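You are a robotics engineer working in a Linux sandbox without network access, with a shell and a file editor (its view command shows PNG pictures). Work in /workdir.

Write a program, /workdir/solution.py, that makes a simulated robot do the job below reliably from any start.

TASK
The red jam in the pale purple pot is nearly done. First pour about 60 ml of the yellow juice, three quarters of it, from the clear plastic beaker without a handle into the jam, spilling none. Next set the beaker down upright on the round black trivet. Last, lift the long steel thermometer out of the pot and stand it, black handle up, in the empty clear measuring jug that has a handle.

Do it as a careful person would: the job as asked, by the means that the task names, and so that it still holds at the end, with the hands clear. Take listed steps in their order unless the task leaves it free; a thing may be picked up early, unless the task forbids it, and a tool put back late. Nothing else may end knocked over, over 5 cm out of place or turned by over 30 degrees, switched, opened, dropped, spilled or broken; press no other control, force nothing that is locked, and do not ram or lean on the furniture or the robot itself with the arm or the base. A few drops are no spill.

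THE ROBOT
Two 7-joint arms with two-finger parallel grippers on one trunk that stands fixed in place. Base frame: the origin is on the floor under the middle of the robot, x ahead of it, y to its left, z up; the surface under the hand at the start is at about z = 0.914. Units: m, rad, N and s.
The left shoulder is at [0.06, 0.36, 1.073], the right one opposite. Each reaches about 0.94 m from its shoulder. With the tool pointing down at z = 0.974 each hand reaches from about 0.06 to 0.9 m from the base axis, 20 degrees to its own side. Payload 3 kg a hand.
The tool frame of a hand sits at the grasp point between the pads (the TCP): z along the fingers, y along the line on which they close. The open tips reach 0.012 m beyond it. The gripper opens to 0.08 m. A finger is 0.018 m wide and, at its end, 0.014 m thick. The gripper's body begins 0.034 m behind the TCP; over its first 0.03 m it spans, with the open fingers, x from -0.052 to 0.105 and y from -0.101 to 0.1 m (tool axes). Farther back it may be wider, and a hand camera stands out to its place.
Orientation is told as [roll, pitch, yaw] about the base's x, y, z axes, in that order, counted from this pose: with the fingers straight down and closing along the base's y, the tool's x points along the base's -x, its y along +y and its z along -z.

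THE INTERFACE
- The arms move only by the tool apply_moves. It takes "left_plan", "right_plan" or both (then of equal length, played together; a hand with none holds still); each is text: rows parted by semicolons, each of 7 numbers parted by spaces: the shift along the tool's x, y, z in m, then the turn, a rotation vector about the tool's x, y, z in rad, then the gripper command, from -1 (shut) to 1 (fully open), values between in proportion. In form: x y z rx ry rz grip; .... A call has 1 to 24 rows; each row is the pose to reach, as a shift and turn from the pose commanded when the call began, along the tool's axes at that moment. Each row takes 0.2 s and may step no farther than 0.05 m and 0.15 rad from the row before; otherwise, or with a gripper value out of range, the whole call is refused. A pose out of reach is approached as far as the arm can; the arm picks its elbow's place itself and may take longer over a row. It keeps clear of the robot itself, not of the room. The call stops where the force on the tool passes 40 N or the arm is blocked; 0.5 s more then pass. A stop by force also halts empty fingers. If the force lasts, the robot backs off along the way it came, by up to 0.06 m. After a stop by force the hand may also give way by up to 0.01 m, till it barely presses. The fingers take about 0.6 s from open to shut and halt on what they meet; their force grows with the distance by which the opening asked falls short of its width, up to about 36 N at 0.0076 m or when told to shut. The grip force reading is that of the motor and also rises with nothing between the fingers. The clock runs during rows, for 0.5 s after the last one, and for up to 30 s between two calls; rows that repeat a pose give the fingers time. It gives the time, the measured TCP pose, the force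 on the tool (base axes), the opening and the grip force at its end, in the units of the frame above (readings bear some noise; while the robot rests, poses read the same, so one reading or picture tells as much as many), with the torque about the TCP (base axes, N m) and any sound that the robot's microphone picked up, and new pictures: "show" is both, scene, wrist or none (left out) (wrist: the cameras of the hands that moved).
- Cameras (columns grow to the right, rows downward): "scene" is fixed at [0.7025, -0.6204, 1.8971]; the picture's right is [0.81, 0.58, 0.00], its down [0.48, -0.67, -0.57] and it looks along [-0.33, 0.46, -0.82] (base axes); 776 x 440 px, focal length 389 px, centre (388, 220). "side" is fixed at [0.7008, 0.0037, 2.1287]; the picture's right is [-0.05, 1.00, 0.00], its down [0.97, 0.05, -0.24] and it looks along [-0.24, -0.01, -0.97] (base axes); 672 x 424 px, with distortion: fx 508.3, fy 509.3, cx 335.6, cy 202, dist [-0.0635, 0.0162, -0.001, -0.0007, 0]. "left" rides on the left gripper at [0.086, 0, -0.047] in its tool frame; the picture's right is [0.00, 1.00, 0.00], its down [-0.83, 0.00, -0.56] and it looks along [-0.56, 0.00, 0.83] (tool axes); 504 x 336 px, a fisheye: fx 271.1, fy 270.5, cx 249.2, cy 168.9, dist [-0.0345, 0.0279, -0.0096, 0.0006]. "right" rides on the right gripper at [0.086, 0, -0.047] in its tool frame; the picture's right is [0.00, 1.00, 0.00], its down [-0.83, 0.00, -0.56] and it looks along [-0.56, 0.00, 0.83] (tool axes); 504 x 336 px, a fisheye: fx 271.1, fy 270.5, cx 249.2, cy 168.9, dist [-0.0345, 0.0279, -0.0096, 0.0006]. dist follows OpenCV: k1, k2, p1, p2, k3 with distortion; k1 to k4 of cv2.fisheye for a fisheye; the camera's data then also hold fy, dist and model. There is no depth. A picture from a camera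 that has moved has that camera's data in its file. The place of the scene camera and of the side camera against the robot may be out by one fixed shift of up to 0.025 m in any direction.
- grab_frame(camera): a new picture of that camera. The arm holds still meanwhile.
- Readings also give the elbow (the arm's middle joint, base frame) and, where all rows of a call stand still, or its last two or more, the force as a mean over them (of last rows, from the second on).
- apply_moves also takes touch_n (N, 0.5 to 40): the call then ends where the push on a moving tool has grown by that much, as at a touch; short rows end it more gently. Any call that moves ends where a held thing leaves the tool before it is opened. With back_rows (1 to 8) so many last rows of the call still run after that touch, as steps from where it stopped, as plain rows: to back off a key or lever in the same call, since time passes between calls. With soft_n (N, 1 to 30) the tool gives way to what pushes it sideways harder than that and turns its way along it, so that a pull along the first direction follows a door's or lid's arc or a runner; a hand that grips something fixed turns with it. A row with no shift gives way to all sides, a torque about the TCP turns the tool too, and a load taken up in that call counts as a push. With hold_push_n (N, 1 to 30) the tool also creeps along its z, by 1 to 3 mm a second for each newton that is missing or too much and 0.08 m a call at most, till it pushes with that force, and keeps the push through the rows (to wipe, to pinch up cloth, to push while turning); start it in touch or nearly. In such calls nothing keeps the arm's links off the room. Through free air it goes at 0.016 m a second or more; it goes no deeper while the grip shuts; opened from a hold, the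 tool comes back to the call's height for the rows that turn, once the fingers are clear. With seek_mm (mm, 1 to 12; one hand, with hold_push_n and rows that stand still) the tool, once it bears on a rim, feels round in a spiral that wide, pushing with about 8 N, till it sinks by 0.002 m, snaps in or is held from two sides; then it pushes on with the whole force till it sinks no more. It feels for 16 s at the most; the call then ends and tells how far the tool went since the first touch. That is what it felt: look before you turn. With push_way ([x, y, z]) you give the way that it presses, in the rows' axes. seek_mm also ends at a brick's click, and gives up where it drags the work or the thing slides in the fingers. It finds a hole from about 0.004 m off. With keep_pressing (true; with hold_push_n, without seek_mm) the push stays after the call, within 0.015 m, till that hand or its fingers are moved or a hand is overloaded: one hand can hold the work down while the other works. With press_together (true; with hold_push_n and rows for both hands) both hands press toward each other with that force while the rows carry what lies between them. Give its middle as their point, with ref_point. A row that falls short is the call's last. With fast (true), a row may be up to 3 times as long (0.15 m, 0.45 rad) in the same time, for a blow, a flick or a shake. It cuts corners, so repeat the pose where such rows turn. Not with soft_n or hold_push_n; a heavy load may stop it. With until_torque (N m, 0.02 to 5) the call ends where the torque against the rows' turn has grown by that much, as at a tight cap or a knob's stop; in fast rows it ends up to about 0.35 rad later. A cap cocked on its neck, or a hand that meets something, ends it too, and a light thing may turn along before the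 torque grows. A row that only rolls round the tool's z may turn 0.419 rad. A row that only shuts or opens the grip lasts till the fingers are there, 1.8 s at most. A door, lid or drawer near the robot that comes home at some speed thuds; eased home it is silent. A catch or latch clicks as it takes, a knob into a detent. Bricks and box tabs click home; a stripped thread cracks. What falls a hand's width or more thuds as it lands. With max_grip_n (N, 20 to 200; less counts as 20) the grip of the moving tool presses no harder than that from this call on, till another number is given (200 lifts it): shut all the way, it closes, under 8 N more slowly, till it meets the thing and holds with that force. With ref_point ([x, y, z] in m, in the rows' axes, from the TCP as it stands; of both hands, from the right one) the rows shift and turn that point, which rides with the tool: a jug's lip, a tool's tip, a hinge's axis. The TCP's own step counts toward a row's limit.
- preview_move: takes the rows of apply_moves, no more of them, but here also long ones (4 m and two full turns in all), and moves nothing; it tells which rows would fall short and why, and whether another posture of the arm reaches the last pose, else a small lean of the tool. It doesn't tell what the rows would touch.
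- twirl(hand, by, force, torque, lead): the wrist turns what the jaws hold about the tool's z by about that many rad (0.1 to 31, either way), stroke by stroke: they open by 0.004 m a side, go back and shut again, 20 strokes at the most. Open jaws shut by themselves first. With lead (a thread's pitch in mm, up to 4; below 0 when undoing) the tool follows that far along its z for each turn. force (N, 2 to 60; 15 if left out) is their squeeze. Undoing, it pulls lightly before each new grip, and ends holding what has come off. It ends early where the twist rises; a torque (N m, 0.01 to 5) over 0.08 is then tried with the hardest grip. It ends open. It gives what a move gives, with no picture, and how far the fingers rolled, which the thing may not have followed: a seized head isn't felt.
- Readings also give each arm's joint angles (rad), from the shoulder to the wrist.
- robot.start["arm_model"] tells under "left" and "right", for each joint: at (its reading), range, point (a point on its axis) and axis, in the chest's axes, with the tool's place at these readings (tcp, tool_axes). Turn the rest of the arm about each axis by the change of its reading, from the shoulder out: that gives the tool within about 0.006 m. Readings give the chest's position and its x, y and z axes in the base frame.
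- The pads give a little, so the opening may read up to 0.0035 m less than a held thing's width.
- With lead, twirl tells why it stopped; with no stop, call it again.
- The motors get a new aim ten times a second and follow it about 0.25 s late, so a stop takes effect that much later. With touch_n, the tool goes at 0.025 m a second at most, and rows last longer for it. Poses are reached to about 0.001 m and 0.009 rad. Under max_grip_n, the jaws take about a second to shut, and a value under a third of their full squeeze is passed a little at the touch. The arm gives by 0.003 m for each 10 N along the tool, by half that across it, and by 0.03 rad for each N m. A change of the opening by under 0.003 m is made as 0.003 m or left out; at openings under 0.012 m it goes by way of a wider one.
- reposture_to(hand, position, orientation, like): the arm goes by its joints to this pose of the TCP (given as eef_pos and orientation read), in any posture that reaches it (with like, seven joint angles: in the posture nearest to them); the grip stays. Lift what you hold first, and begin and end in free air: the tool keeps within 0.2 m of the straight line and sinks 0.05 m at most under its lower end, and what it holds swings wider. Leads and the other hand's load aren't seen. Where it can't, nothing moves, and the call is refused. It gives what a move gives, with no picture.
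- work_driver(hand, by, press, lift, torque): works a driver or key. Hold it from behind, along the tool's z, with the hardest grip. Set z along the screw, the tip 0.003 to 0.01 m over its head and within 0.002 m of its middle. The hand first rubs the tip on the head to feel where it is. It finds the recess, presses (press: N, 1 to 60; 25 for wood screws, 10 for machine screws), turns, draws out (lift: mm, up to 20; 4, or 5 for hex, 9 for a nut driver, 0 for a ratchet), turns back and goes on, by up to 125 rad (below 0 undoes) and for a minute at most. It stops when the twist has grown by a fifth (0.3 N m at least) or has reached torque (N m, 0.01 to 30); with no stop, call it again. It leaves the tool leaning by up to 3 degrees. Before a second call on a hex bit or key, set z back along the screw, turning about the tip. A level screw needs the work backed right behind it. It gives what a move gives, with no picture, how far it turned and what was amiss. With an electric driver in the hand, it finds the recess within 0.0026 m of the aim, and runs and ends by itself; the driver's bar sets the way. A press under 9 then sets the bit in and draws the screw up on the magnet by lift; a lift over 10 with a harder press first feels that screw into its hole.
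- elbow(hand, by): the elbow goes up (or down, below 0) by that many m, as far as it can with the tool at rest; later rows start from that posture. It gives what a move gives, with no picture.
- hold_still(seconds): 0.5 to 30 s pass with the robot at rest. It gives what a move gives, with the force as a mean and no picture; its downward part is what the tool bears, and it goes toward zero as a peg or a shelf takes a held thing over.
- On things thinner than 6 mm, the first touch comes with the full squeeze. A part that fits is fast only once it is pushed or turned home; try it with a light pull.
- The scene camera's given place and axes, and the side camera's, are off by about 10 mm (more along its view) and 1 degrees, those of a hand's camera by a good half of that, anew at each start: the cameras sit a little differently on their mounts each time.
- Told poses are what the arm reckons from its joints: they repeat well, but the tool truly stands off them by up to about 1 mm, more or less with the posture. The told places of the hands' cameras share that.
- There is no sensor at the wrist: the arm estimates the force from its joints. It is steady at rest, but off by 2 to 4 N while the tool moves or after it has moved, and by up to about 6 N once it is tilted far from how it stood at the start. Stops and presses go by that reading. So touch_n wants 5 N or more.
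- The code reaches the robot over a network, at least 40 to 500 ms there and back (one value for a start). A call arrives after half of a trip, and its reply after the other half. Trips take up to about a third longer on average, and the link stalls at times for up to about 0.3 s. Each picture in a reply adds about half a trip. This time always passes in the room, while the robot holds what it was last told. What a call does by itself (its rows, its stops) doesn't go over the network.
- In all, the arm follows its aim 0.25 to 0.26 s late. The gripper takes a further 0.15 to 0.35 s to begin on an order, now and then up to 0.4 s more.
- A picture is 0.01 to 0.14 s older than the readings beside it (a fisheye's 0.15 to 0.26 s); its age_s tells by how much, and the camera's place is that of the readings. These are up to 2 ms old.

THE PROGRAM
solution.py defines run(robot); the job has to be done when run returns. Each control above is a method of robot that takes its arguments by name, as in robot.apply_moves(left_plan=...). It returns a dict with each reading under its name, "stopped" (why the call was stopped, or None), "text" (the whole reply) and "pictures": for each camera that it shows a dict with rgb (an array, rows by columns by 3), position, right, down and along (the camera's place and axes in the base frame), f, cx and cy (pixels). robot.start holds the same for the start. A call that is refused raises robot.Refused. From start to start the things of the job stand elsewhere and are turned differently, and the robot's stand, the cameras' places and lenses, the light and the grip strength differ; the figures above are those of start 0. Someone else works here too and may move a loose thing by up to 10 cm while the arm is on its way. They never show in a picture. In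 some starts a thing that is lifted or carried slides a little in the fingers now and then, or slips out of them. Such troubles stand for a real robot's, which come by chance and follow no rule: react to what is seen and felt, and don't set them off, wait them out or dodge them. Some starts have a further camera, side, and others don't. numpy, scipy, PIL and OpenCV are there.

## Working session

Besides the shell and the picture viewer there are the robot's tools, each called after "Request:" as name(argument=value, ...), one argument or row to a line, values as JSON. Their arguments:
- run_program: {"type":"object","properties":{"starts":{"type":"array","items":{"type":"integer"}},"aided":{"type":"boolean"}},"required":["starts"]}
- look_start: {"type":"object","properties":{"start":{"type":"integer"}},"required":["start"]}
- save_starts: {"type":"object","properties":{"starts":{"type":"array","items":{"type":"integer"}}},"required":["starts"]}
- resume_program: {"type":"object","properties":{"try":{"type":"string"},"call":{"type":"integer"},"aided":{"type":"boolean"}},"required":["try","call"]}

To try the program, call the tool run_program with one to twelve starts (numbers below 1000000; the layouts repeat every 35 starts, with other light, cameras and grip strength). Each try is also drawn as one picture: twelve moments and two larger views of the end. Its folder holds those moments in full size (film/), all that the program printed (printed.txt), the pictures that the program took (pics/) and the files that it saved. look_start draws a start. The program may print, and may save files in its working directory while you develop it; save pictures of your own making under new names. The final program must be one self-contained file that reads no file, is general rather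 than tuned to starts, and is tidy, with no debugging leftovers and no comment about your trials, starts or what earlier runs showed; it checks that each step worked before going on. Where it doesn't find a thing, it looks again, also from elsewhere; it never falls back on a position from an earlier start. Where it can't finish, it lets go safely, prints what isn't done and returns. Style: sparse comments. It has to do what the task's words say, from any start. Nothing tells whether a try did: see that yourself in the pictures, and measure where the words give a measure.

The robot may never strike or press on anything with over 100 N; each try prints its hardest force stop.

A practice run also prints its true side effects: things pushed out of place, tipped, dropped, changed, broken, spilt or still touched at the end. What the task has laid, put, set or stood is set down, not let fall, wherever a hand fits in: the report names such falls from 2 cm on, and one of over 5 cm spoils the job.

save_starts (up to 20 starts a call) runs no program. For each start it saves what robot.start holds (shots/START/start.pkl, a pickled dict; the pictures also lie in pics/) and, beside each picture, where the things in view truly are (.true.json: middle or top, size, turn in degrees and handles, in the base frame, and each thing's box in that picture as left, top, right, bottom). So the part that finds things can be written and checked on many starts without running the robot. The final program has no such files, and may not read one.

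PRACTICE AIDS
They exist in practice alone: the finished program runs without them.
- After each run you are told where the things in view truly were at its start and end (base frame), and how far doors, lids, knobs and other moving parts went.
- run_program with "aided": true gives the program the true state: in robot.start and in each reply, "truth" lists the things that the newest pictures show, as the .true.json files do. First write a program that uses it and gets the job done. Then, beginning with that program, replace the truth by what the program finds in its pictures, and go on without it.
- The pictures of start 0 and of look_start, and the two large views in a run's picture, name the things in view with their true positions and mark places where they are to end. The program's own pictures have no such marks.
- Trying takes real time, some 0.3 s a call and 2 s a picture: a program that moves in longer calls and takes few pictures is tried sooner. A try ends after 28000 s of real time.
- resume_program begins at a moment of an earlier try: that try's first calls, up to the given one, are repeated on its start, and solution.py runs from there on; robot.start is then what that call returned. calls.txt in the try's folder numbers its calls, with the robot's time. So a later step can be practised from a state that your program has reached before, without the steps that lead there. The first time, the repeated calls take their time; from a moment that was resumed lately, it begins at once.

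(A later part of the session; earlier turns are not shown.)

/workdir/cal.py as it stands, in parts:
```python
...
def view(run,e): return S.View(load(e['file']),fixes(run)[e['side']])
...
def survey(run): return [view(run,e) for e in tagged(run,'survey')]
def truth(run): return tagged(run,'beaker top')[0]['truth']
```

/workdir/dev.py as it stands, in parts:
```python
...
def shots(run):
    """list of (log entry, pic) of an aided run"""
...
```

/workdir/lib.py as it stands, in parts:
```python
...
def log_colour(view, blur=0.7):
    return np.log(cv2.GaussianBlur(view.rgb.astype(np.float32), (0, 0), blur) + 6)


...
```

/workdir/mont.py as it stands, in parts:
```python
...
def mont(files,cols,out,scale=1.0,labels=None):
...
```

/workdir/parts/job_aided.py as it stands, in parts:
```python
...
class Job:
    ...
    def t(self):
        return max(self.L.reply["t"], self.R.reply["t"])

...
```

```bash
cd /workdir/parts && cat c_fit.py c_juice.py c_find.py
```

```text
def pixels(image, uv):
    uv = np.asarray(uv, np.float32)
    return cv2.remap(image, uv, None, cv2.INTER_LINEAR, borderMode=cv2.BORDER_REPLICATE)


def log_colour(view, blur=0.7):
    return np.log(cv2.GaussianBlur(view.rgb.astype(np.float32), (0, 0), blur) + 6)


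def darkness(view):
    return -np.log(cv2.GaussianBlur(view.rgb.max(-1).astype(np.float32), (0, 0), 0.6) + 10)


def snap(view, image, uv, normal, reach, least):
    """Moves outline pixels along their normals to where the image falls; tells which of them found an edge."""
    steps = np.arange(-reach - 2, reach + 2.01, 0.5)
    line = pixels(image, uv[:, None] + steps[:, None] * normal[:, None])
    drop = (line[:, :-6] + line[:, 1:-5] + line[:, 2:-4] - line[:, 4:-2] - line[:, 5:-1] - line[:, 6:]) / 3
    steps = steps[3:-3]
    k = np.clip((drop * np.exp(-0.35 * (steps / reach) ** 2)).argmax(1), 1, len(steps) - 2)
    a, b, c = (drop[np.arange(len(k)), k + i] for i in (-1, 0, 1))
    shift = steps[k] + 0.25 * np.clip((a - c) / np.minimum(a - 2 * b + c, -1e-6), -1, 1)
    return uv + normal * shift[:, None], view.inside(uv, 3) & (b > least) & (b >= a) & (b >= c)


def fit_edges(shots, spread, reaches, least, x=None):
    """Fits x, which is about 0 +- spread, so that for each (view, image, outline) the pixels and outward normals
    outline(view, x) lie on the image's edges. Gives x and, for each view, the share of the outline that does."""
    spread = np.asarray(spread, float)
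    x = 0 * spread if x is None else x

    def gaps(x):
        return [np.sum((outline(v, x)[0] - hit) * normal, 1)[ok] for (v, _, outline), (hit, ok, normal) in zip(shots, found)]

    for reach in reaches:
        found = []
        for v, image, outline in shots:
            uv, normal = outline(v, x)
            found.append((*snap(v, image, uv, normal, reach, least), normal))
        x = spread * least_squares(lambda y: np.r_[0.7 * softened(np.concatenate(gaps(y * spread)) / (0.3 * reach)), y],
                                   x / spread, max_nfev=12).x
    return x, [np.sum(np.abs(g) < 1.2) / len(f[1]) for g, f in zip(gaps(x), found)]


def tube_outline(view, line, radius):
    across = unit(np.cross(np.gradient(line, axis=-2), line - view.at)) * radius
    sides = view.project(line + across), view.project(line - across)
    normal = unit(sides[0] - sides[1] + 1e-9)
    return np.concatenate(sides, -2), np.concatenate([normal, -normal], -2)


def hull_outline(view, points, n=110):
    """The outline of a convex body that is given by points."""
    rays = unit(points - view.at)
    middle = unit(rays.mean(0))
    side = unit(np.cross(middle, [0.31, 0.73, 0.11]))
    plane = np.stack([side, np.cross(middle, side)])
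    flat = rays @ plane.T / (rays @ middle)[:, None]
    centre, stretch = flat.mean(0), np.linalg.cholesky(np.cov(flat.T) + 1e-6 * np.eye(2))
    flat = (flat - centre) @ np.linalg.inv(stretch).T
    hull = flat[cv2.convexHull(flat.astype(np.float32), returnPoints=False)[:, 0]]
    edges = unit(np.roll(hull, -1, 0) - hull + 1e-12)
    normals = edges[:, ::-1] * [1, -1]
    ways = ring(np.zeros(3), 1, n)[:, :2]
    nearness = ways @ normals.T / np.sum(normals * hull, 1)
    spots = ways / nearness.max(1)[:, None]
    uv, ahead, outside = (view.project(view.at + middle + (p @ stretch.T + centre) @ plane)
                          for p in (spots, spots + 0.01 * edges[nearness.argmax(1)], 1.01 * spots))
    normal = unit((ahead - uv + 1e-9)[:, ::-1] * [1, -1])
    return uv, normal * np.sign(np.sum(normal * (outside - uv), 1))[:, None]


def beaker_radius(height):
    return BEAKER_BORE + BEAKER_FLARE * (height - BEAKER_FLOOR)


def juice_ml(lean, level):
    """The volume under a level, counted from the middle of the foot, in a beaker that leans so."""
    step = (BEAKER_HEIGHT - BEAKER_FLOOR) / 200
    h = BEAKER_FLOOR + (np.arange(200) + 0.5) * step
    r = beaker_radius(h)
    k = np.clip((h * np.cos(lean) - level) / (r * np.sin(lean)), -1, 1)
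    return 1e6 * step * np.sum(r * r * (np.arccos(k) - k * np.sqrt(1 - k * k)))


def shore(view, foot, axis, ml):
    """The far edge of the juice's surface in a tipped beaker: along the wall and across the floor."""
    lean, side = np.arccos(axis[2]), unit(np.cross(axis, UP))
    low = np.cross(axis, side)
    side = side * np.sign(side @ (foot - view.at))
    level = brentq(lambda z: juice_ml(lean, z) - np.clip(ml, 1, 170), -0.05, 0.12, xtol=1e-10)
    wet = np.arccos(np.clip((BEAKER_FLOOR * np.cos(lean) - level) / (BEAKER_BORE * np.sin(lean)), -0.99, 0.98))
    a = wet * np.linspace(-0.25, 0.95, 44)[:, None]
    out = np.cos(a) * low + np.sin(a) * side
    base, rise = axis * BEAKER_FLOOR + BEAKER_BORE * out, axis + BEAKER_FLARE * out
    wall = base + rise * ((level - base[:, 2]) / rise[:, 2])[:, None]
    floor = axis * BEAKER_FLOOR + BEAKER_BORE * (np.cos(wet) * low + np.sin(wet) * np.linspace(0.9, -0.6, 22)[:, None] * side)
    lines = [view.project(foot + line) for line in (wall, floor)]
    uv, normal = np.vstack(lines), unit(np.vstack([np.gradient(line, axis=0) for line in lines])[:, ::-1] * [1, -1])
    return uv, normal * np.sign(np.sum(normal * (uv - (lines[0][9] + lines[1][11]) / 2), 1))[:, None]


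def yellowness(view):
    r, g, b = np.moveaxis(log_colour(view), -1, 0)
    return (g - b) - 1.3 * (r - g)


def edge_strength(view, image, uv, normal, cap):
    fall = pixels(image, (uv - 2 * normal)[None])[0] - pixels(image, (uv + 2 * normal)[None])[0]
    return np.mean(np.clip(fall, -cap, cap) * view.inside(uv)) / cap


def gauge(view, pose, held, guesses):
    """The juice in the held, tipped beaker. Gives the ml, the beaker's (foot, axis) in the tool frame and how well it fits."""
    image = yellowness(view)

    def shifted(x):
        Q = turn(x[3:6])
        return Q @ held[0] + x[:3], Q @ held[1]

    def outline(v, x):
        foot, axis = shifted(x)
        return shore(v, pose[0] + pose[1] @ foot, pose[1] @ axis, np.mean(guesses) + x[6])

    starts = [np.array([0, 0, z, 0, swing, 0, ml - np.mean(guesses)])
              for z in np.arange(-0.003, 0.022, 0.003) for swing in np.arange(-0.2, 0.21, 0.05) for ml in guesses]
    starts.sort(key=lambda x: 4 * abs(x[2]) + 0.3 * abs(x[4]) - edge_strength(view, image, *outline(view, x), 0.12))
    spread = [0.0012, 0.0008, 0.008, 0.01, 0.08, 0.015, 40]
    x, share = max((fit_edges([(view, image, outline)], spread, (5, 3, 2), 0.05, x) for x in starts[:4]),
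                   key=lambda fit: fit[1][0] - 0.01 * np.sum((fit[0] / spread) ** 2))
    return np.mean(guesses) + x[6], shifted(x), share[0]


def find_edge(views):
    """How far ahead the counter begins: there the bright yellowish stone sets in."""
    grid = level_grid((0.32, 0), (0.17, 0.7), 0.005, TOP)
    rise = np.zeros(len(grid) - 4)
    for v in views:
        colour, ok = v.sample(log_colour(v, 1.5), grid)
        stone = 2 * colour[..., 1] - colour[..., 2]
        rise += (np.clip(stone[4:] - stone[:-4], -0.4, 0.4) * (ok[4:] & ok[:-4])).sum(1)
    return grid[2 + np.convolve(rise, np.ones(3), "same").argmax(), 0, 0]
```

```bash
cd /workdir/parts && cat d_motion.py job_aided.py
```

```text
class Chain:
    """Kinematics of one arm, for many postures at once."""

    def __init__(self, model, chest):
        self.q0 = np.array(model["at"])
        self.low, self.high = np.array(model["range"]).T
        self.point = P = np.array(model["point"]) + chest
        self.axis = A = unit(model["axis"])
        self.tcp = np.array(model["tcp"]) + chest
        self.tool = Rotation.from_matrix(np.array(model["tool_axes"]).T).as_matrix()
        self.cross = [np.cross(np.eye(3), a) for a in A]
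        back = np.sign((P[3] - P[4]) @ A[4]) * A[4]
        balls = [(2, P[2], 0.08), (2, (P[1] + P[2]) / 2, 0.075), (3, P[3], 0.09)]
        balls += [(4, P[4] + back * s, 0.065) for s in (0.08, 0.16, 0.24, 0.32)]
        balls += [(4, P[4] + back * s + A[5] * k, 0.055) for s in (0, 0.08, 0.16) for k in (-0.07, 0.07)]
        balls += [(5, P[5], 0.065), (5, (P[5] + self.tcp - 0.21 * self.tool[:, 2]) / 2, 0.065)]
        self.links, self.radii = [b[:2] for b in balls], np.array([b[2] for b in balls])

    def forward(self, q):
        R, t = np.tile(np.eye(3), (len(q), 1, 1)), np.zeros((len(q), 3))
        frames, points, axes = [], [], []
        for i, K in enumerate(self.cross):
            points.append(R @ self.point[i] + t)
            axes.append(R @ self.axis[i])
            a = (q[:, i] - self.q0[i])[:, None, None]
            R = R @ (np.eye(3) + np.sin(a) * K + (1 - np.cos(a)) * (K @ K))
            t = points[-1] - R @ self.point[i]
            frames.append((R, t))
        p, axes = R @ self.tcp + t, np.stack(axes, 2)
        J = np.concatenate([np.cross(axes, p[:, :, None] - np.stack(points, 2), axis=1), 0.25 * axes], 1)
        return p, R @ self.tool, J, frames

    def body(self, frames):
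        return np.stack([frames[i][0] @ c + frames[i][1] for i, c in self.links], 1)

    def track(self, q, p, R, rounds=3):
        """Moves the postures q on to nearby poses; gives the postures, the misses and the links' balls."""
        for k in range(rounds + 1):
            at, axes, J, frames = self.forward(q)
            miss = np.concatenate([p - at, 0.25 * rotvec(R @ axes.transpose(0, 2, 1))], 1)
            if k == rounds:
                return q, np.linalg.norm(miss, axis=1), self.body(frames)
            inverse = J.transpose(0, 2, 1) @ np.linalg.inv(J @ J.transpose(0, 2, 1) + 2e-4 * np.eye(6))
            away = 0.15 * (np.maximum(self.low + 0.3 - q, 0) - np.maximum(q - self.high + 0.3, 0))
            step = away + (inverse @ (miss - (J @ away[..., None])[..., 0])[..., None])[..., 0]
            q = np.clip(q + np.clip(step, -0.3, 0.3), self.low, self.high)

    def slack(self, q):
        return np.minimum(np.minimum(q - self.low, self.high - q).min(-1), q[..., 3] - 0.55)


class Room:
    """What the arms keep clear of: drums (middle of the top, radius), rods (two ends, radius), counter and cupboard."""

    def __init__(self):
        self.edge, self.level = 0.24, TOP
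        self.drums, self.rods = {}, {}

    def gap(self, points, radii, skip=()):
        x, y, z = np.moveaxis(points, -1, 0)
        gaps = np.maximum(z - self.level, self.edge - 0.04 - x)
        gaps = np.minimum(gaps, np.maximum(self.edge + CUPBOARD_BACK - x, TOP + CUPBOARD_UP - z))
        gaps = np.minimum(gaps, SIDE_LIMIT - np.abs(y))
        for name, (top, radius) in self.drums.items():
            if name not in skip:
                out, over = np.hypot(x - top[0], y - top[1]) - radius, z - top[2]
                gaps = np.minimum(gaps, np.hypot(np.maximum(out, 0), np.maximum(over, 0)) + np.minimum(np.maximum(out, over), 0))
        for name, (a, b, radius) in self.rods.items():
            if name not in skip:
                s = np.clip((points - a) @ (b - a) / ((b - a) @ (b - a) + 1e-9), 0, 1)
                gaps = np.minimum(gaps, np.linalg.norm(points - a - s[..., None] * (b - a), axis=-1) - radius)
        return (gaps - radii).min(-1)


def yaw_and_lean(R):
    """Splits an orientation into a turn about the vertical and a lean in the turned frame."""
    x, y, z, w = Rotation.from_matrix(R @ DOWN).as_quat()
    yaw = 2 * np.arctan2(z, w)
    return yaw, rotvec(turn(-UP * yaw) @ R @ DOWN)


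def between(a, b, s):
    """Poses on the straight way from a to b."""
    s = np.asarray(s)[:, None]
    return a[0] + (b[0] - a[0]) * s, turn(rotvec(b[1] @ a[1].T) * s) @ a[1]


class Arm:
    def __init__(self, robot, side, room):
        self.robot, self.side, self.room = robot, side, room
        self.sign = 1 if side == "left" else -1
        self.chain = Chain(robot.start["arm_model"][side], np.array(robot.start["chest position"]))
        self.fix, self.grip, self.load, self.other = np.zeros(6), 1.0, [], None
        self.read(robot.start)
        self.p, self.R = self.at, self.axes

    def read(self, reply):
        self.reply = reply
        self.at = np.array(reply[self.side + "_eef_pos"], float)
        self.axes = Rotation.from_euler("xyz", reply[self.side + "_orientation"]).as_matrix() @ DOWN
        self.width = reply[self.side + "_grip_width"]
        self.joints = np.array(reply[self.side + "_joint angles"], float)

    def hand(self):
        """Balls (x, y, z, radius) that cover the hand and its load, in the tool frame."""
        balls = [(0, y, -0.064, 0.033) for y in (-0.075, -0.045, -0.015, 0.015, 0.045, 0.075)]
        balls += [(-0.028, 0, -0.062, 0.03), (0.087, 0, -0.053, 0.026), (0.06, 0, -0.09, 0.025)]
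        balls += [(0, 0, -0.125, 0.062), (0, 0, -0.17, 0.056), (0, 0, -0.225, 0.058)]
        for s in (-1, 1):
            balls += [(0, s * (self.width / 2 + 0.007), 0.002, 0.012), (0, s * (self.width / 2 + 0.015), -0.02, 0.014)]
        return np.array(balls + self.load)

    def note_other(self):
        other = self.other
        elbow, wrist = other.chain.body(other.chain.forward(other.joints[None])[3])[0][[2, -2]]
        palm, camera = (other.at + other.axes @ c for c in ([0, 0, -0.06], CAMERA_AT))
        self.room.rods.update(forearm=(elbow, wrist, 0.12), wrist=(wrist, palm, 0.11), camera=(palm, camera, 0.04))

    def hand_gap(self, p, R, skip=()):
        balls = self.hand()
        return self.room.gap(p[..., None, :] + np.einsum("...ij,kj->...ki", R, balls[:, :3]), balls[:, 3], skip)

    def ways(self, goal, n):
        """Candidate ways from here to the goal pose, n poses each."""
        a, b = self.p, goal[0]
        shoulder = self.chain.point[0]
        (yaw0, lean0), (yaw1, lean1) = yaw_and_lean(self.R), yaw_and_lean(goal[1])
        swing = bearing(b - shoulder) - bearing(a - shoulder)
        spins = wrap(yaw1 - yaw0) + np.array([0, -2 * np.pi, 2 * np.pi])
        middle = (self.chain.low[6] + self.chain.high[6]) / 2
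        off = np.abs(self.joints[6] + self.sign * (spins - swing) - middle)
        spins = spins[off < max(3.4, off.min() + 0.01)]
        across = heading(bearing(b - a) + np.pi / 2)
        corners = [(a + (b - a) / 3, a + (b - a) * 2 / 3)]
        for z in sorted({max(a[2], b[2], h) for h in (0, 1.2, 1.28, 1.36, 1.42)}):
            c, d = at_height(a, z), at_height(b, z)
            corners += [(c, d)] + [(c, (c + d) / 2 + across * s) for s in (-0.2, -0.1, 0.1, 0.2) if z < 1.3]
            corners += [(c - [0.12, 0, 0], d - [0.12, 0, 0]), ((c + d) / 2, d)]
        corners += [((a + b) / 2 + across * s, b - goal[1][:, 2] * 0.1) for s in (-0.15, 0, 0.15)]
        s = np.arange(1, n + 1) / n
        for spin in spins:
            for begin, end in ((0, 1), (0.25, 0.75), (0, 0.5), (0.5, 1)):
                t = np.clip((s - begin) / (end - begin), 0, 1)[:, None]
                R = turn(UP * (yaw0 + spin * t)) @ turn(lean0 + (lean1 - lean0) * t) @ DOWN
                for c, d in corners:
                    points = np.array([a, c, d, b])
                    run = np.r_[0, np.cumsum(np.linalg.norm(np.diff(points, axis=0), axis=1) + 0.01)]
                    p = np.stack([np.interp(s * run[-1], run, points[:, k]) for k in range(3)], 1)
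                    yield p, R, run[-1] + 0.08 * abs(spin) + 0.03 * (end - begin < 1)

    def choose(self, options, costs=None, near=(), least=0.008, keep=24):
        """The best of the options, each a list of poses: a free way to the first, then straight on through the rest.
        Things named in `near` may be touched after the first pose. Gives its number and the way to its first pose."""
        self.note_other()
        costs = np.zeros(len(options)) if costs is None else np.array(costs, float)

        def crowding(gap):
            return np.where(gap < least, 100 - 100 * gap, 0) + 250 * np.maximum(0.045 - gap, 0) ** 2

        tails = []
        for poses in options:
            legs = [between(a, b, [0.25, 0.5, 0.75, 1]) for a, b in zip(poses[:1] + poses, poses)]
            tails.append([np.concatenate(part)[3:] for part in zip(*legs)])
        tail_p, tail_R = (np.array(part) for part in zip(*tails))
        costs = costs + crowding(self.hand_gap(tail_p, tail_R, near).min(1))
        n, picks = 24, []
        ease = np.maximum(least + 0.03 - self.hand_gap(self.p, self.R), 0) * np.maximum(1 - np.arange(n) / 5, 0)
        for i in np.argsort(costs)[:keep]:
            p, R, cost = (np.array(part) for part in zip(*self.ways(options[i][0], n)))
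            cost = cost + costs[i] + crowding((self.hand_gap(p, R) + ease).min(1))
            picks += [(i, np.r_[p[k], tail_p[i]], np.r_[R[k], tail_R[i]], cost[k]) for k in np.argsort(cost)[:max(12, 300 // len(options))]]
        index, p, R, cost = (np.array(part) for part in zip(*picks))
        q, slack, miss, gap = np.tile(self.joints, (len(p), 1)), 9.0, 0.0, 9.0
        for k in range(p.shape[1]):
            q, off, body = self.chain.track(q, p[:, k], R[:, k])
            settle = max(1 - k / 6, 0)
            slack, miss = np.minimum(slack, self.chain.slack(q) + 0.3 * settle), np.maximum(miss, off)
            gap = np.minimum(gap, self.room.gap(body, self.chain.radii) + 0.05 * settle)
        cost = cost + crowding(gap - 0.005) + 100 * (miss > 0.008) + 5 * np.maximum(0.4 - slack, 0) ** 2 + 2 * (slack < 0.06)
        for _ in range(60):
            k = cost.argmin()
            if cost[k] > 50:
                break
            if self.reaches(p[k], R[k]):
                return index[k], list(zip(p[k, :n], R[k, :n]))
            alike = np.exp(-np.linalg.norm(R - R[k], axis=(2, 3)).max(1) - 10 * np.linalg.norm(p - p[k], axis=2).max(1))
            cost = cost + alike
            cost[k] = np.inf
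        raise Trouble("the %s arm has no free way" % self.side)

    def rows(self, poses):
        rows, spin = [], np.zeros(3)
        for p, R in poses:
            short = rotvec(self.R.T @ R)
            spin = min((short, short - 2 * np.pi * unit(short + 1e-12)), key=lambda v: np.linalg.norm(v - spin))
            rows.append(np.r_[self.R.T @ (p - self.p), spin, self.grip])
        return {self.side + "_plan": "; ".join(" ".join("%.5f" % v for v in row) for row in rows)}

    def reaches(self, p, R):
        some = np.unique(np.linspace(1, len(p) - 1, 24).round().astype(int))
        try:
            return "fall short" not in self.robot.preview_move(**self.rows(zip(p[some], R[some])))["text"]
        except self.robot.Refused:
            return False

    def follow(self, poses, step=0.04, spin=0.13, **options):
        """Goes through the poses, easing in and out; tells whether the hand got to the end."""
        poses = [(self.p, self.R)] + list(poses)
        effort = [max(np.linalg.norm(b[0] - a[0]) / step, np.linalg.norm(rotvec(b[1] @ a[1].T)) / spin) + 1e-6
                  for a, b in zip(poses, poses[1:])]
        run = np.r_[0, np.cumsum(effort)]
        rows, share = [], 0.0
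        while share < run[-1] - 1e-9:
            share = min(run[-1], share + min(1.0, 0.4 + 0.5 * share, 0.4 + 0.4 * (run[-1] - share)))
            k = min(np.searchsorted(run, share) - 1, len(effort) - 1)
            p, R = between(poses[k], poses[k + 1], [(share - run[k]) / effort[k]])
            rows.append((p[0], R[0]))
        for part in np.array_split(np.arange(len(rows)), -(-len(rows) // 23)):
            self.read(self.robot.apply_moves(**self.rows([rows[i] for i in part]), **options))
            self.p, self.R = rows[part[-1]]
            if self.reply["stopped"] or "out of reach" in self.reply["text"] or np.linalg.norm(self.at - self.p) > 0.015:
                self.p, self.R = self.at, self.axes
                return False
        return True

    def go(self, p, R=None, **options):
        return self.follow([(p, self.R if R is None else R)], **options)

    def travel(self, options, costs=None, step=0.04, **limits):
        """Goes to the first pose of the best option and gives that option's number."""
        for _ in range(3):
            held = self.width
            i, way = self.choose(options, costs, **limits)
            if self.follow(way, step):
                return i
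            if self.load and self.width < held / 2:
                break
        raise Trouble("the %s arm was stopped on its way" % self.side)

    def jaws(self, width):
        self.grip = float(np.clip(width / 0.04 - 1, -1, 1))
        self.read(self.robot.apply_moves(**self.rows([(self.p, self.R)])))

    def rest(self, seconds):
        self.read(self.robot.hold_still(seconds=seconds))

    def look(self):
        self.rest(0.5)
        return View(self.robot.grab_frame(camera=self.side)["pictures"][self.side], self.fix)

import json, traceback
LOG = []


def pinch_pose(foot, way, sign):
    out, slant = heading(way), np.arctan(BEAKER_FLARE)
    z = -(UP * np.cos(slant) + out * np.sin(slant))
    y = sign * (out * np.cos(slant) - UP * np.sin(slant))
    return foot + out * (beaker_radius(PINCH_HEIGHT) + BEAKER_WALL / 2) + UP * PINCH_HEIGHT, np.stack([np.cross(y, z), y, z], 1)


class Job:
    def __init__(self, robot):
        self.robot, self.room = robot, Room()
        self.L, self.R = Arm(robot, "left", self.room), Arm(robot, "right", self.room)
        self.L.other, self.R.other = self.R, self.L
        self.T = {}
        self.note(robot.start)
        grab, moves = robot.grab_frame, robot.apply_moves

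    def note(self, r):
        for t in r.get("truth", []):
            old = self.T.setdefault(t["name"], {})
            for k in ("centre", "top"):
                if k in t and k in old and t["name"] in ("trivet", "measuring jug", "jam pot") + (() if self.L.load else ("measuring beaker",)) and np.linalg.norm(np.subtract(t[k], old[k])) > 0.01:
                    print("MOVED", t["name"], old[k], t[k], "t", self.t(), self.L.at, self.R.at)
            old.update(t)

    def b(self, name):
        t = self.T[name]
        arm = self.L if name == "measuring beaker" else self.R
        return np.round(arm.axes.T @ (t["centre"] - arm.at) * 1000).astype(int).tolist(), t.get("yaw"), t.get("tilt")

    def t(self):
        return max(self.L.reply["t"], self.R.reply["t"])

    def look(self, arm, tag):
        arm.rest(0.5)
        r = self.robot.grab_frame(camera=arm.side)
        self.note(r)
        LOG.append(dict(tag=tag, side=arm.side, t=self.t(), p=arm.at.tolist(), R=arm.axes.tolist(), q=arm.joints.tolist(), width=arm.width, truth=json.loads(json.dumps(self.T))))
        json.dump(LOG, open("log.json", "w"))
        return r

    def update(self):
        T, room = self.T, self.room
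        self.pot = at_height(T["jam pot"]["centre"], POT_RIM)
        room.drums["pot"] = (self.pot, POT_REACH)
        th = T["jam thermometer"]
        yaw, t = th["yaw"] * DEG, th["tilt"] * DEG
        wx, out = heading(yaw), heading(yaw + np.pi / 2)
        up = UP * np.cos(t) + out * np.sin(t)
        self.th = (np.array(th["centre"]) + 0.004 * wx - 0.0058 * np.cross(up, wx), np.stack([wx, np.cross(up, wx), up], 1))
        room.rods["thermometer"] = (self.th[0] - 0.06 * up, self.th[0] + 0.145 * up, 0.036)
        sp = heading(yaw + np.pi / 2 + 126 * DEG)
        room.rods["spatula"] = (self.pot + sp * 0.135, at_height(self.pot + sp * 0.19, 1.11), 0.02)
        self.beaker = at_height(T["measuring beaker"]["centre"], TOP)
        self.jug = at_height(T["measuring jug"]["top"], TOP)
        room.drums["jug"] = (self.jug + UP * JUG_HEIGHT, 0.11)
        self.trivet = at_height(T["trivet"]["top"], TRIVET_TOP)

    def survey(self):
        for arm in (self.L, self.R):
            arm.go(np.array([min(arm.p[0], 0.45), arm.p[1], 1.34]))
        self.room.level = 1.25
        views = []
        outer = ((0.42, 0.44, 1.31, -70, 62), (0.42, 0.48, 1.31, 0, 74))
        inner = ((0.45, 0.14, 1.33, 0, 72), (0.42, 0.2, 1.33, 60, 62))
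        for arm, stops in ((self.L, outer), (self.R, inner + outer), (self.L, inner)):
            s = arm.sign
            for x, y, z, yaw, dip in stops:
                R = view_pose(np.zeros(3), 0, s * yaw, dip)[1]
                arm.travel([[(np.array([x, s * y, z]), R)]])
                views += [View(p) for p in self.look(arm, "survey")["pictures"].values()]
        self.room.level = TOP
        self.update()
        if views: self.room.edge = find_edge(views)
        else: self.room.edge = self.robot.edge
        print("edge", round(self.room.edge, 3))

    def pick_beaker(self):
        arm, room = self.L, self.room
        for _ in range(3):
            self.update()
            b = self.spot = self.beaker
            room.drums["beaker"] = (b + UP * BEAKER_HEIGHT, 0.045)
            arm.travel([[view_pose(b + UP * 0.03, d, yaw, 86)] for yaw in range(-150, 91, 30) for d in (0.25,)])
            self.look(arm, "beaker top")
            self.update()
            if apart(b, self.beaker) > 0.01:
                continue
            arm.jaws(0.044)
            ways = np.arange(0, 360, 15) * DEG
            options = []
            for way in ways:
                p, R = pinch_pose(b, way, arm.sign)
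                options.append([(p - 0.06 * R[:, 2], R), (p, R), (p + UP * 0.06, R)])
            i = arm.travel(options, 0.3 * np.maximum(np.cos(ways), 0), near=("beaker",))
            self.look(arm, "beaker pre")
            self.update()
            if apart(b, self.beaker) > 0.01:
                continue
            p, R = options[i][1]
            arm.go(p, R, step=0.015)
            self.look(arm, "beaker at")
            arm.jaws(0)
            self.foot, self.axis = R.T @ (b - p), R.T @ UP
            arm.go(p + UP * 0.06, step=0.012)
            arm.load = [(0, 0, 0, 0)]
            self.look(arm, "beaker up")
            arm.load = []
            print("pinch", round(ways[i] / DEG), arm.width, self.b("measuring beaker"), self.t())
            if arm.width > 0.0015:
                del room.drums["beaker"]
                rims = [ring(b + UP * h, beaker_radius(h) - 0.004, 8) for h in (0.008, 0.094)]
                arm.load = [(*R.T @ (c - p), 0.009) for c in np.vstack(rims)] + [(*R.T @ (b + UP * h - p), 0.038) for h in (0.038, 0.064)]
                return
            arm.jaws(0.044)
            arm.go(arm.p + UP * 0.04)
        raise Trouble("no beaker")

    def pour_pose(self, lip, way, tilt):
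        u = heading(way)
        p, R = pinch_pose(np.zeros(3), way + np.pi, self.L.sign)
        Q = turn(np.cross(UP, u) * tilt)
        edge = u * beaker_radius(BEAKER_HEIGHT) + UP * BEAKER_HEIGHT
        sag = BEAKER_HEIGHT * max(np.cos(tilt + 6 * DEG) - np.cos(72 * DEG), 0)
        return lip + UP * sag + Q @ (p - edge), Q @ R

    def pour(self):
        arm = self.L
        self.update()
        plans, costs = [], []
        for way in np.arange(0, 360, 15) * DEG:
            for shift in [np.zeros(3)] + list(ring(np.zeros(3), 0.035, 6)):
                for h in (0.06, 0.085, 0.12):
                    plans.append((self.pot + UP * h + shift, way))
                    costs.append(4 * h + 4 * np.linalg.norm(shift) + 0.1 * (1 - np.cos(way - bearing(arm.chain.point[0] - self.pot))))
        options = [[self.pour_pose(*plan, t * DEG) for t in (45, 65, 85)] for plan in plans]
        i = arm.travel(options, costs, step=0.03, keep=90)
        lip, way = plans[i]
        print("pour", np.round(lip - self.pot, 3), round(way / DEG), self.t())
        self.look(arm, "tilt45")
        def tilt_to(a, b, spin):
            ok = arm.follow([self.pour_pose(lip, way, t * DEG) for t in np.linspace(a, b, 5)[1:]], 0.03, spin)
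            if not ok: print("tilt failed", arm.reply["text"][-300:])
        seq = [45, 54, 60, 64, 45] if MODE == "full" else [45, 54, 60, 64, 70, 74, 77, LAST, 68, 60, 45]
        for a, b in zip(seq, seq[1:]):
            tilt_to(a, b, 0.03)
            if b >= 70: arm.rest(2.0)
            self.look(arm, "tilt%d" % b)
            if b in (54, LAST, 45): print(b, self.b("measuring beaker"), end="; ")
        print(arm.width)
        if MODE:
            plans = [(at_height(self.spot, z) + d, w) for w in np.arange(0, 360, 20) * DEG for z in (1.15, 1.2) for d in (np.zeros(3), np.array([0, 0.08, 0]))]
            i = arm.travel([[self.pour_pose(*plan, t * DEG) for t in (45, 72, 98)] for plan in plans], step=0.03, keep=90)
            lip, way = plans[i]
            tilt_to(45, 98, 0.05)
            arm.rest(5)
            self.look(arm, "dumped")
            tilt_to(98, 45, 0.08)

    def place_beaker(self):
        arm = self.L
        for _ in range(3):
            self.update()
            tr = self.trivet
            options = []
            for way in np.arange(0, 360, 20) * DEG:
                p, R = pinch_pose(tr, way, arm.sign)
                options.append([(p + UP * 0.07, R), (p + UP * 0.01, R)])
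            i = arm.travel(options, step=0.03)
            self.look(arm, "over trivet")
            print("trivet", self.b("measuring beaker"), end=" ")
            self.update()
            if apart(tr, self.trivet) < 0.01:
                break
        p, R = options[i][1]
        arm.go(p + UP * 0.015, step=0.015)
        arm.go(p - UP * 0.02, step=0.002, touch_n=5)
        print("down", np.round(arm.at - p, 3), self.t())
        arm.jaws(0.044)
        arm.load = []
        arm.go(arm.p - 0.07 * R[:, 2], step=0.015)
        self.T["measuring beaker"].pop("centre")
        self.room.drums["beaker"] = (tr + UP * BEAKER_HEIGHT, 0.045)
        arm.travel([[view_pose(tr + UP * 0.03, 0.25, yaw, 86)] for yaw in range(-150, 91, 30)])
        self.look(arm, "beaker placed")
        arm.travel([[(np.array([0.36, 0.5, 1.33]), DOWN)]])

    def thermometer(self):
        arm, room = self.R, self.room
        for _ in range(3):
            self.update()
            jug = self.jug
            arm.travel([[view_pose(jug + UP * 0.07, 0.3, yaw, 86)] for yaw in range(-150, 91, 30)])
            self.look(arm, "jug top")
            self.update()
            if apart(jug, self.jug) < 0.01:
                break
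        for _ in range(3):
            self.update()
            c, F = self.th
            wx, n, up = F.T
            az = bearing(n) / DEG
            for side in (-1, 1):
                views = [(a, dip) for a in range(-120, 121, 15) for dip in (30, 45, 60)]
                off = lambda a: abs(wrap(2 * (a - az - side * 30) * DEG)) / 2
                arm.travel([[view_pose(c + up * 0.1, 0.24, a, dip)] for a, dip in views], [2 * off(a) + 0.01 * abs(dip - 40) for a, dip in views], keep=30)
                self.look(arm, "handle")
            self.update()
            if np.linalg.norm(c - self.th[0]) > 0.005:
                continue
            arm.jaws(0.08)
            grasps = [(g, way) for g in (50, 60, 70, 80) for way in (1, -1)]
            options = []
            for g, way in grasps:
                z = -up * np.cos(g * DEG) + way * n * np.sin(g * DEG)
                x = up * np.sin(g * DEG) + way * n * np.cos(g * DEG)
                R = np.stack([x, np.cross(z, x), z], 1)
                p = c + 0.111 * up - 0.002 * z
                upright = turn(np.cross(up, UP)) @ R
                options.append([(p - 0.06 * z, R), (p, R), (p + 0.055 * up, R), (at_height(p - n * 0.09, 1.345), upright)])
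            i = arm.travel(options, [0.004 * abs(g - 60) + 0.1 * (way < 0) for g, way in grasps], near=("thermometer",))
            self.look(arm, "handle pre")
            _, (p, R), lift, out = options[i]
            ok = arm.go(p, R, step=0.005, touch_n=7)
            arm.jaws(0)
            self.look(arm, "handle at")
            print("grasp", grasps[i], ok, arm.width, self.b("jam thermometer"), self.t())
            arm.go(*lift, step=0.008)
            arm.go(*out, step=0.025)
            self.look(arm, "handle out")
            print("out", arm.width, self.b("jam thermometer"))
            if arm.width > 0.004:
                break
        del room.rods["thermometer"]
        local = lambda a, h: R.T @ (c + a * wx + h * up - p)
        arm.load = [(*local(a, h), 0.014) for a in (-0.016, 0.016) for h in np.linspace(-0.152, 0.06, 9)]
        held = R.T @ F
        foot = local(0, -0.1635)
        for _ in range(3):
            self.update()
            jug = self.jug
            options, leans = [], []
            for yaw in np.arange(0, 360, 15) * DEG:
                def pose(foot_at, lean):
                    Rt = turn(UP * yaw) @ turn([lean, 0, 0]) @ held.T
                    return foot_at - Rt @ foot, Rt
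                way = -heading(yaw + np.pi / 2)
                options.append([pose(jug + UP * (JUG_HEIGHT + 0.03), 0), pose(jug + UP * 0.06, 0), pose(jug + UP * 0.03 + way * 0.016, 7.5 * DEG)])
                leans.append(way)
            i = arm.travel(options, [0.5 * abs(w[0]) for w in leans], step=0.03, near=("jug",))
            self.look(arm, "over jug")
            self.update()
            if apart(jug, self.jug) < 0.01:
                break
        print("over", np.round(leans[i], 1), arm.width, self.b("jam thermometer"), self.t())
        arm.follow(options[i][1:], step=0.02)
        p, R = options[i][2]
        arm.go(p - UP * 0.018, step=0.01)
        arm.go(p - UP * 0.04, step=0.002, touch_n=5)
        print("down", np.round(arm.at - p, 3), end=" ")
        for w in (0.05, 0.08):
            arm.jaws(w)
        arm.load = []
        self.look(arm, "released")
        print("released", self.b("jam thermometer"), end=" ")
        arm.go(arm.p - 0.007 * UP, step=0.005)
        arm.go(arm.p - 0.08 * unit(R[:, 2] * [1, 1, 0]), step=0.01)
        arm.rest(3)
        self.look(arm, "end")
        print("end", self.b("jam thermometer"), self.t())


LAST = 79
MODE = None


def run(robot):
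    pm = robot.preview_move
    def preview(**k):
        r = pm(**k)
        if "fall short" in r["text"]: print("PREV", r["text"][:420].replace("\n", " "))
        return r
    robot.preview_move = preview
    job = Job(robot)
    try:
        job.survey()
        job.pick_beaker()
        job.pour()
        job.place_beaker()
    except Trouble as e:
        print("TROUBLE", e, traceback.format_exc().splitlines()[-12:-5])
        return
    try:
        job.thermometer()
    except Trouble as e:
        print("TROUBLE", e, traceback.format_exc().splitlines()[-12:-5])
```

```bash
cd /workdir && cat mont.py && cat > t15.py <<'E'
from cal import *
run=sys.argv[1]
mont([v.rgb[...,::-1].copy() for v in survey(run)],3,'v/a.png')
print({k:{a:b for a,b in t.items() if a not in('name','box')} for k,t in truth(run).items()})
E
python t15.py 011_start112
```

```text
import cv2,numpy as np,sys
def mont(files,cols,out,scale=1.0,labels=None):
    ims=[]
    for i,f in enumerate(files):
        im=cv2.imread(f) if isinstance(f,str) else f.copy()
        if scale!=1: im=cv2.resize(im,None,fx=scale,fy=scale,interpolation=cv2.INTER_AREA if scale<1 else cv2.INTER_CUBIC)
        if labels: cv2.putText(im,str(labels[i]),(4,16),0,0.55,(0,255,0),2)
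        ims.append(im)
    h=max(i.shape[0] for i in ims);w=max(i.shape[1] for i in ims)
    rows=(len(ims)+cols-1)//cols
    M=np.zeros((rows*h,cols*w,3),np.uint8)
    for k,im in enumerate(ims): M[k//cols*h:k//cols*h+im.shape[0],k%cols*w:k%cols*w+im.shape[1]]=im
    cv2.imwrite(out,M)
{'measuring beaker': {'centre': [0.509, 0.196, 0.965], 'size': [0.088, 0.086, 0.102], 'yaw': -109.0, 'tilt': 0, 'foot_top_z': [0.914, 1.016]}, 'jam pot': {'centre': [0.403, -0.078, 0.975], 'size': [0.368, 0.274, 0.122], 'yaw': -87.0, 'tilt': 0, 'foot_top_z': [0.914, 1.036], 'handles': [[0.424, -0.254, 1.027], [0.382, 0.098, 1.027]]}, 'trivet': {'top': [0.423, 0.408, 0.932], 'size': [0.18, 0.18, 0.018], 'yaw': 3.0, 'centre': [0.423, 0.408, 0.923], 'tilt': 0, 'foot_top_z': [0.914, 0.932]}, 'jam thermometer': {'centre': [0.536, -0.116, 1.08], 'size': [0.07, 0.024, 0.327], 'yaw': -107.0, 'tilt': 8, 'foot_top_z': [0.917, 1.244]}, 'measuring jug': {'top': [0.422, -0.557, 0.918], 'size': [0.173, 0.12, 0.145], 'yaw': 2.0, 'centre': [0.437, -0.556, 0.986], 'tilt': 0, 'foot_top_z': [0.914, 1.059], 'handles': [[0.517, -0.553, 0.994]]}, 'dotted spatula': {'centre': [0.367, 0.023, 1.015], 'size': [0.052, 0.01, 0.25], 'yaw': 20.0, 'tilt': 40, 'foot_top_z': [0.916, 1.114]}, 'jar lid': {'centre': [0.745, 0.18, 0.994], 'size': [0.07, 0.07, 0.015], 'yaw': -80.0, 'tilt': 0, 'foot_top_z': [0.986, 1.001]}, 'dial': {'centre': [0.755, 0.065, 0.962], 'moves': 'turns', 'axis': [0.0, 0.0, -1.0], 'pivot': [0.755, 0.065, 0.953], 'now': 0.0, 'shut_open': [0.0, 355.0]}, 'capped canning jar': {'centre': [0.745, 0.18, 0.956], 'size': [0.068, 0.068, 0.084], 'yaw': -80.0, 'tilt': 0, 'foot_top_z': [0.914, 0.998]}, 'strawberry': {'centre': [0.6, -0.415, 0.929], 'size': [0.039, 0.034, 0.029], 'yaw': 111.0, 'tilt': 0, 'foot_top_z':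 [0.914, 0.943]}, 'open canning jar': {'centre': [0.745, 0.28, 0.956], 'size': [0.068, 0.068, 0.084], 'yaw': -60.0, 'tilt': 0, 'foot_top_z': [0.914, 0.998]}, 'kitchen timer': {'centre': [0.755, 0.065, 0.931], 'size': [0.062, 0.062, 0.034], 'yaw': -100.0, 'tilt': 0, 'foot_top_z': [0.914, 0.948]}, 'thermometer clip': {'centre': [0.536, -0.12, 1.024], 'moves': 'turns', 'axis': [-0.29, -0.96, 0.0], 'pivot': [0.541, -0.121, 1.046], 'now': -7.7, 'shut_open': [-19.0, 25.0]}, 'spoon rest': {'centre': [0.675, 0.4, 0.928], 'size': [0.218, 0.095, 0.028], 'yaw': -6.0, 'tilt': 0, 'foot_top_z': [0.914, 0.942]}, 'ladle': {'centre': [0.845, 0.34, 0.958], 'size': [0.309, 0.082, 0.087], 'yaw': -87.0, 'tilt': 0, 'foot_top_z': [0.914, 1.001], 'handles': [[0.843, 0.396, 0.931]]}}
```

View /workdir/v/a.png

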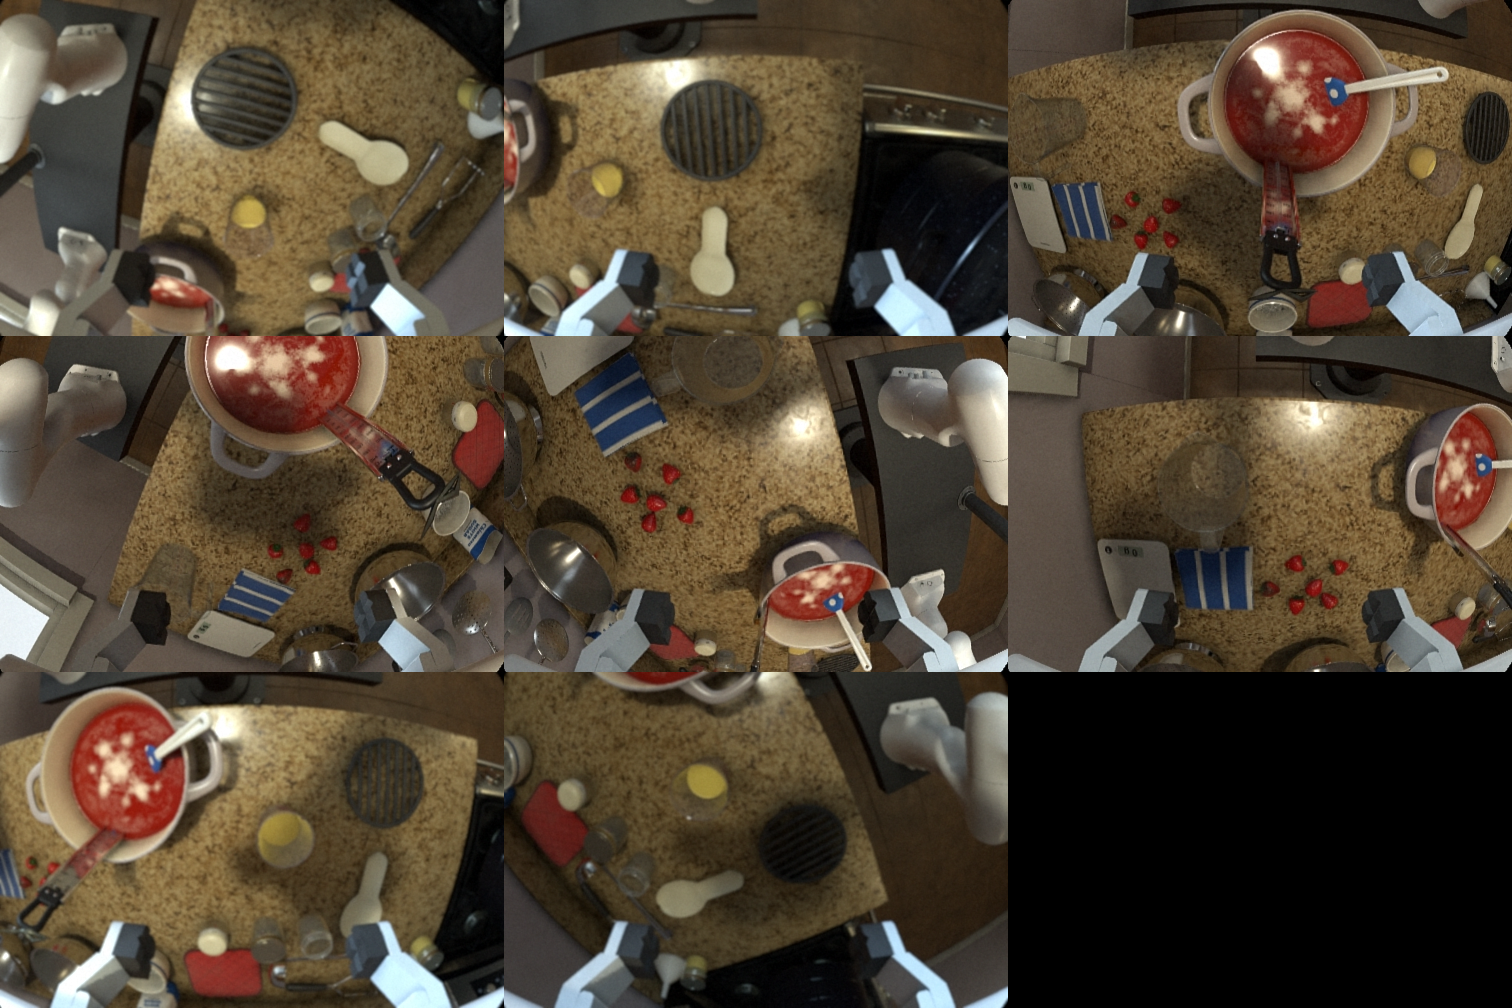

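```bash
cd /workdir && cat > t16.py <<'E'
from cal import *
ims=[]
def sh(a,lo,hi): return cv2.cvtColor(np.clip((a-lo)/(hi-lo)*255,0,255).astype(np.uint8),cv2.COLOR_GRAY2BGR)
for run in sys.argv[1:]:
    L=shots(run)
    es=[e for e in L if e['tag']=='jug top'][:1]+[L[5]]
    for e in es:
        v=view(run,e)
        c=S.log_colour(v,1.5); ch=c[...,0]-c[...,2]
        m=np.median(ch[80:240,100:400])
        r,g,b=np.moveaxis(c,-1,0)
        l=S.log_colour(v,0.8)[...,1]; tex=np.sqrt(cv2.GaussianBlur((l-cv2.GaussianBlur(l,(0,0),3))**2,(0,0),3))
        ims+= [np.clip(v.rgb[...,::-1]*1.4,0,255).astype(np.uint8),sh(-ch,-m-.15,-m+.4),sh(-tex,-.15,0)]
mont([i[:270,40:464] for i in ims],3,'v/a.png')
E
python t16.py 011_start112 011_start113 
```

```text
(no output)
```

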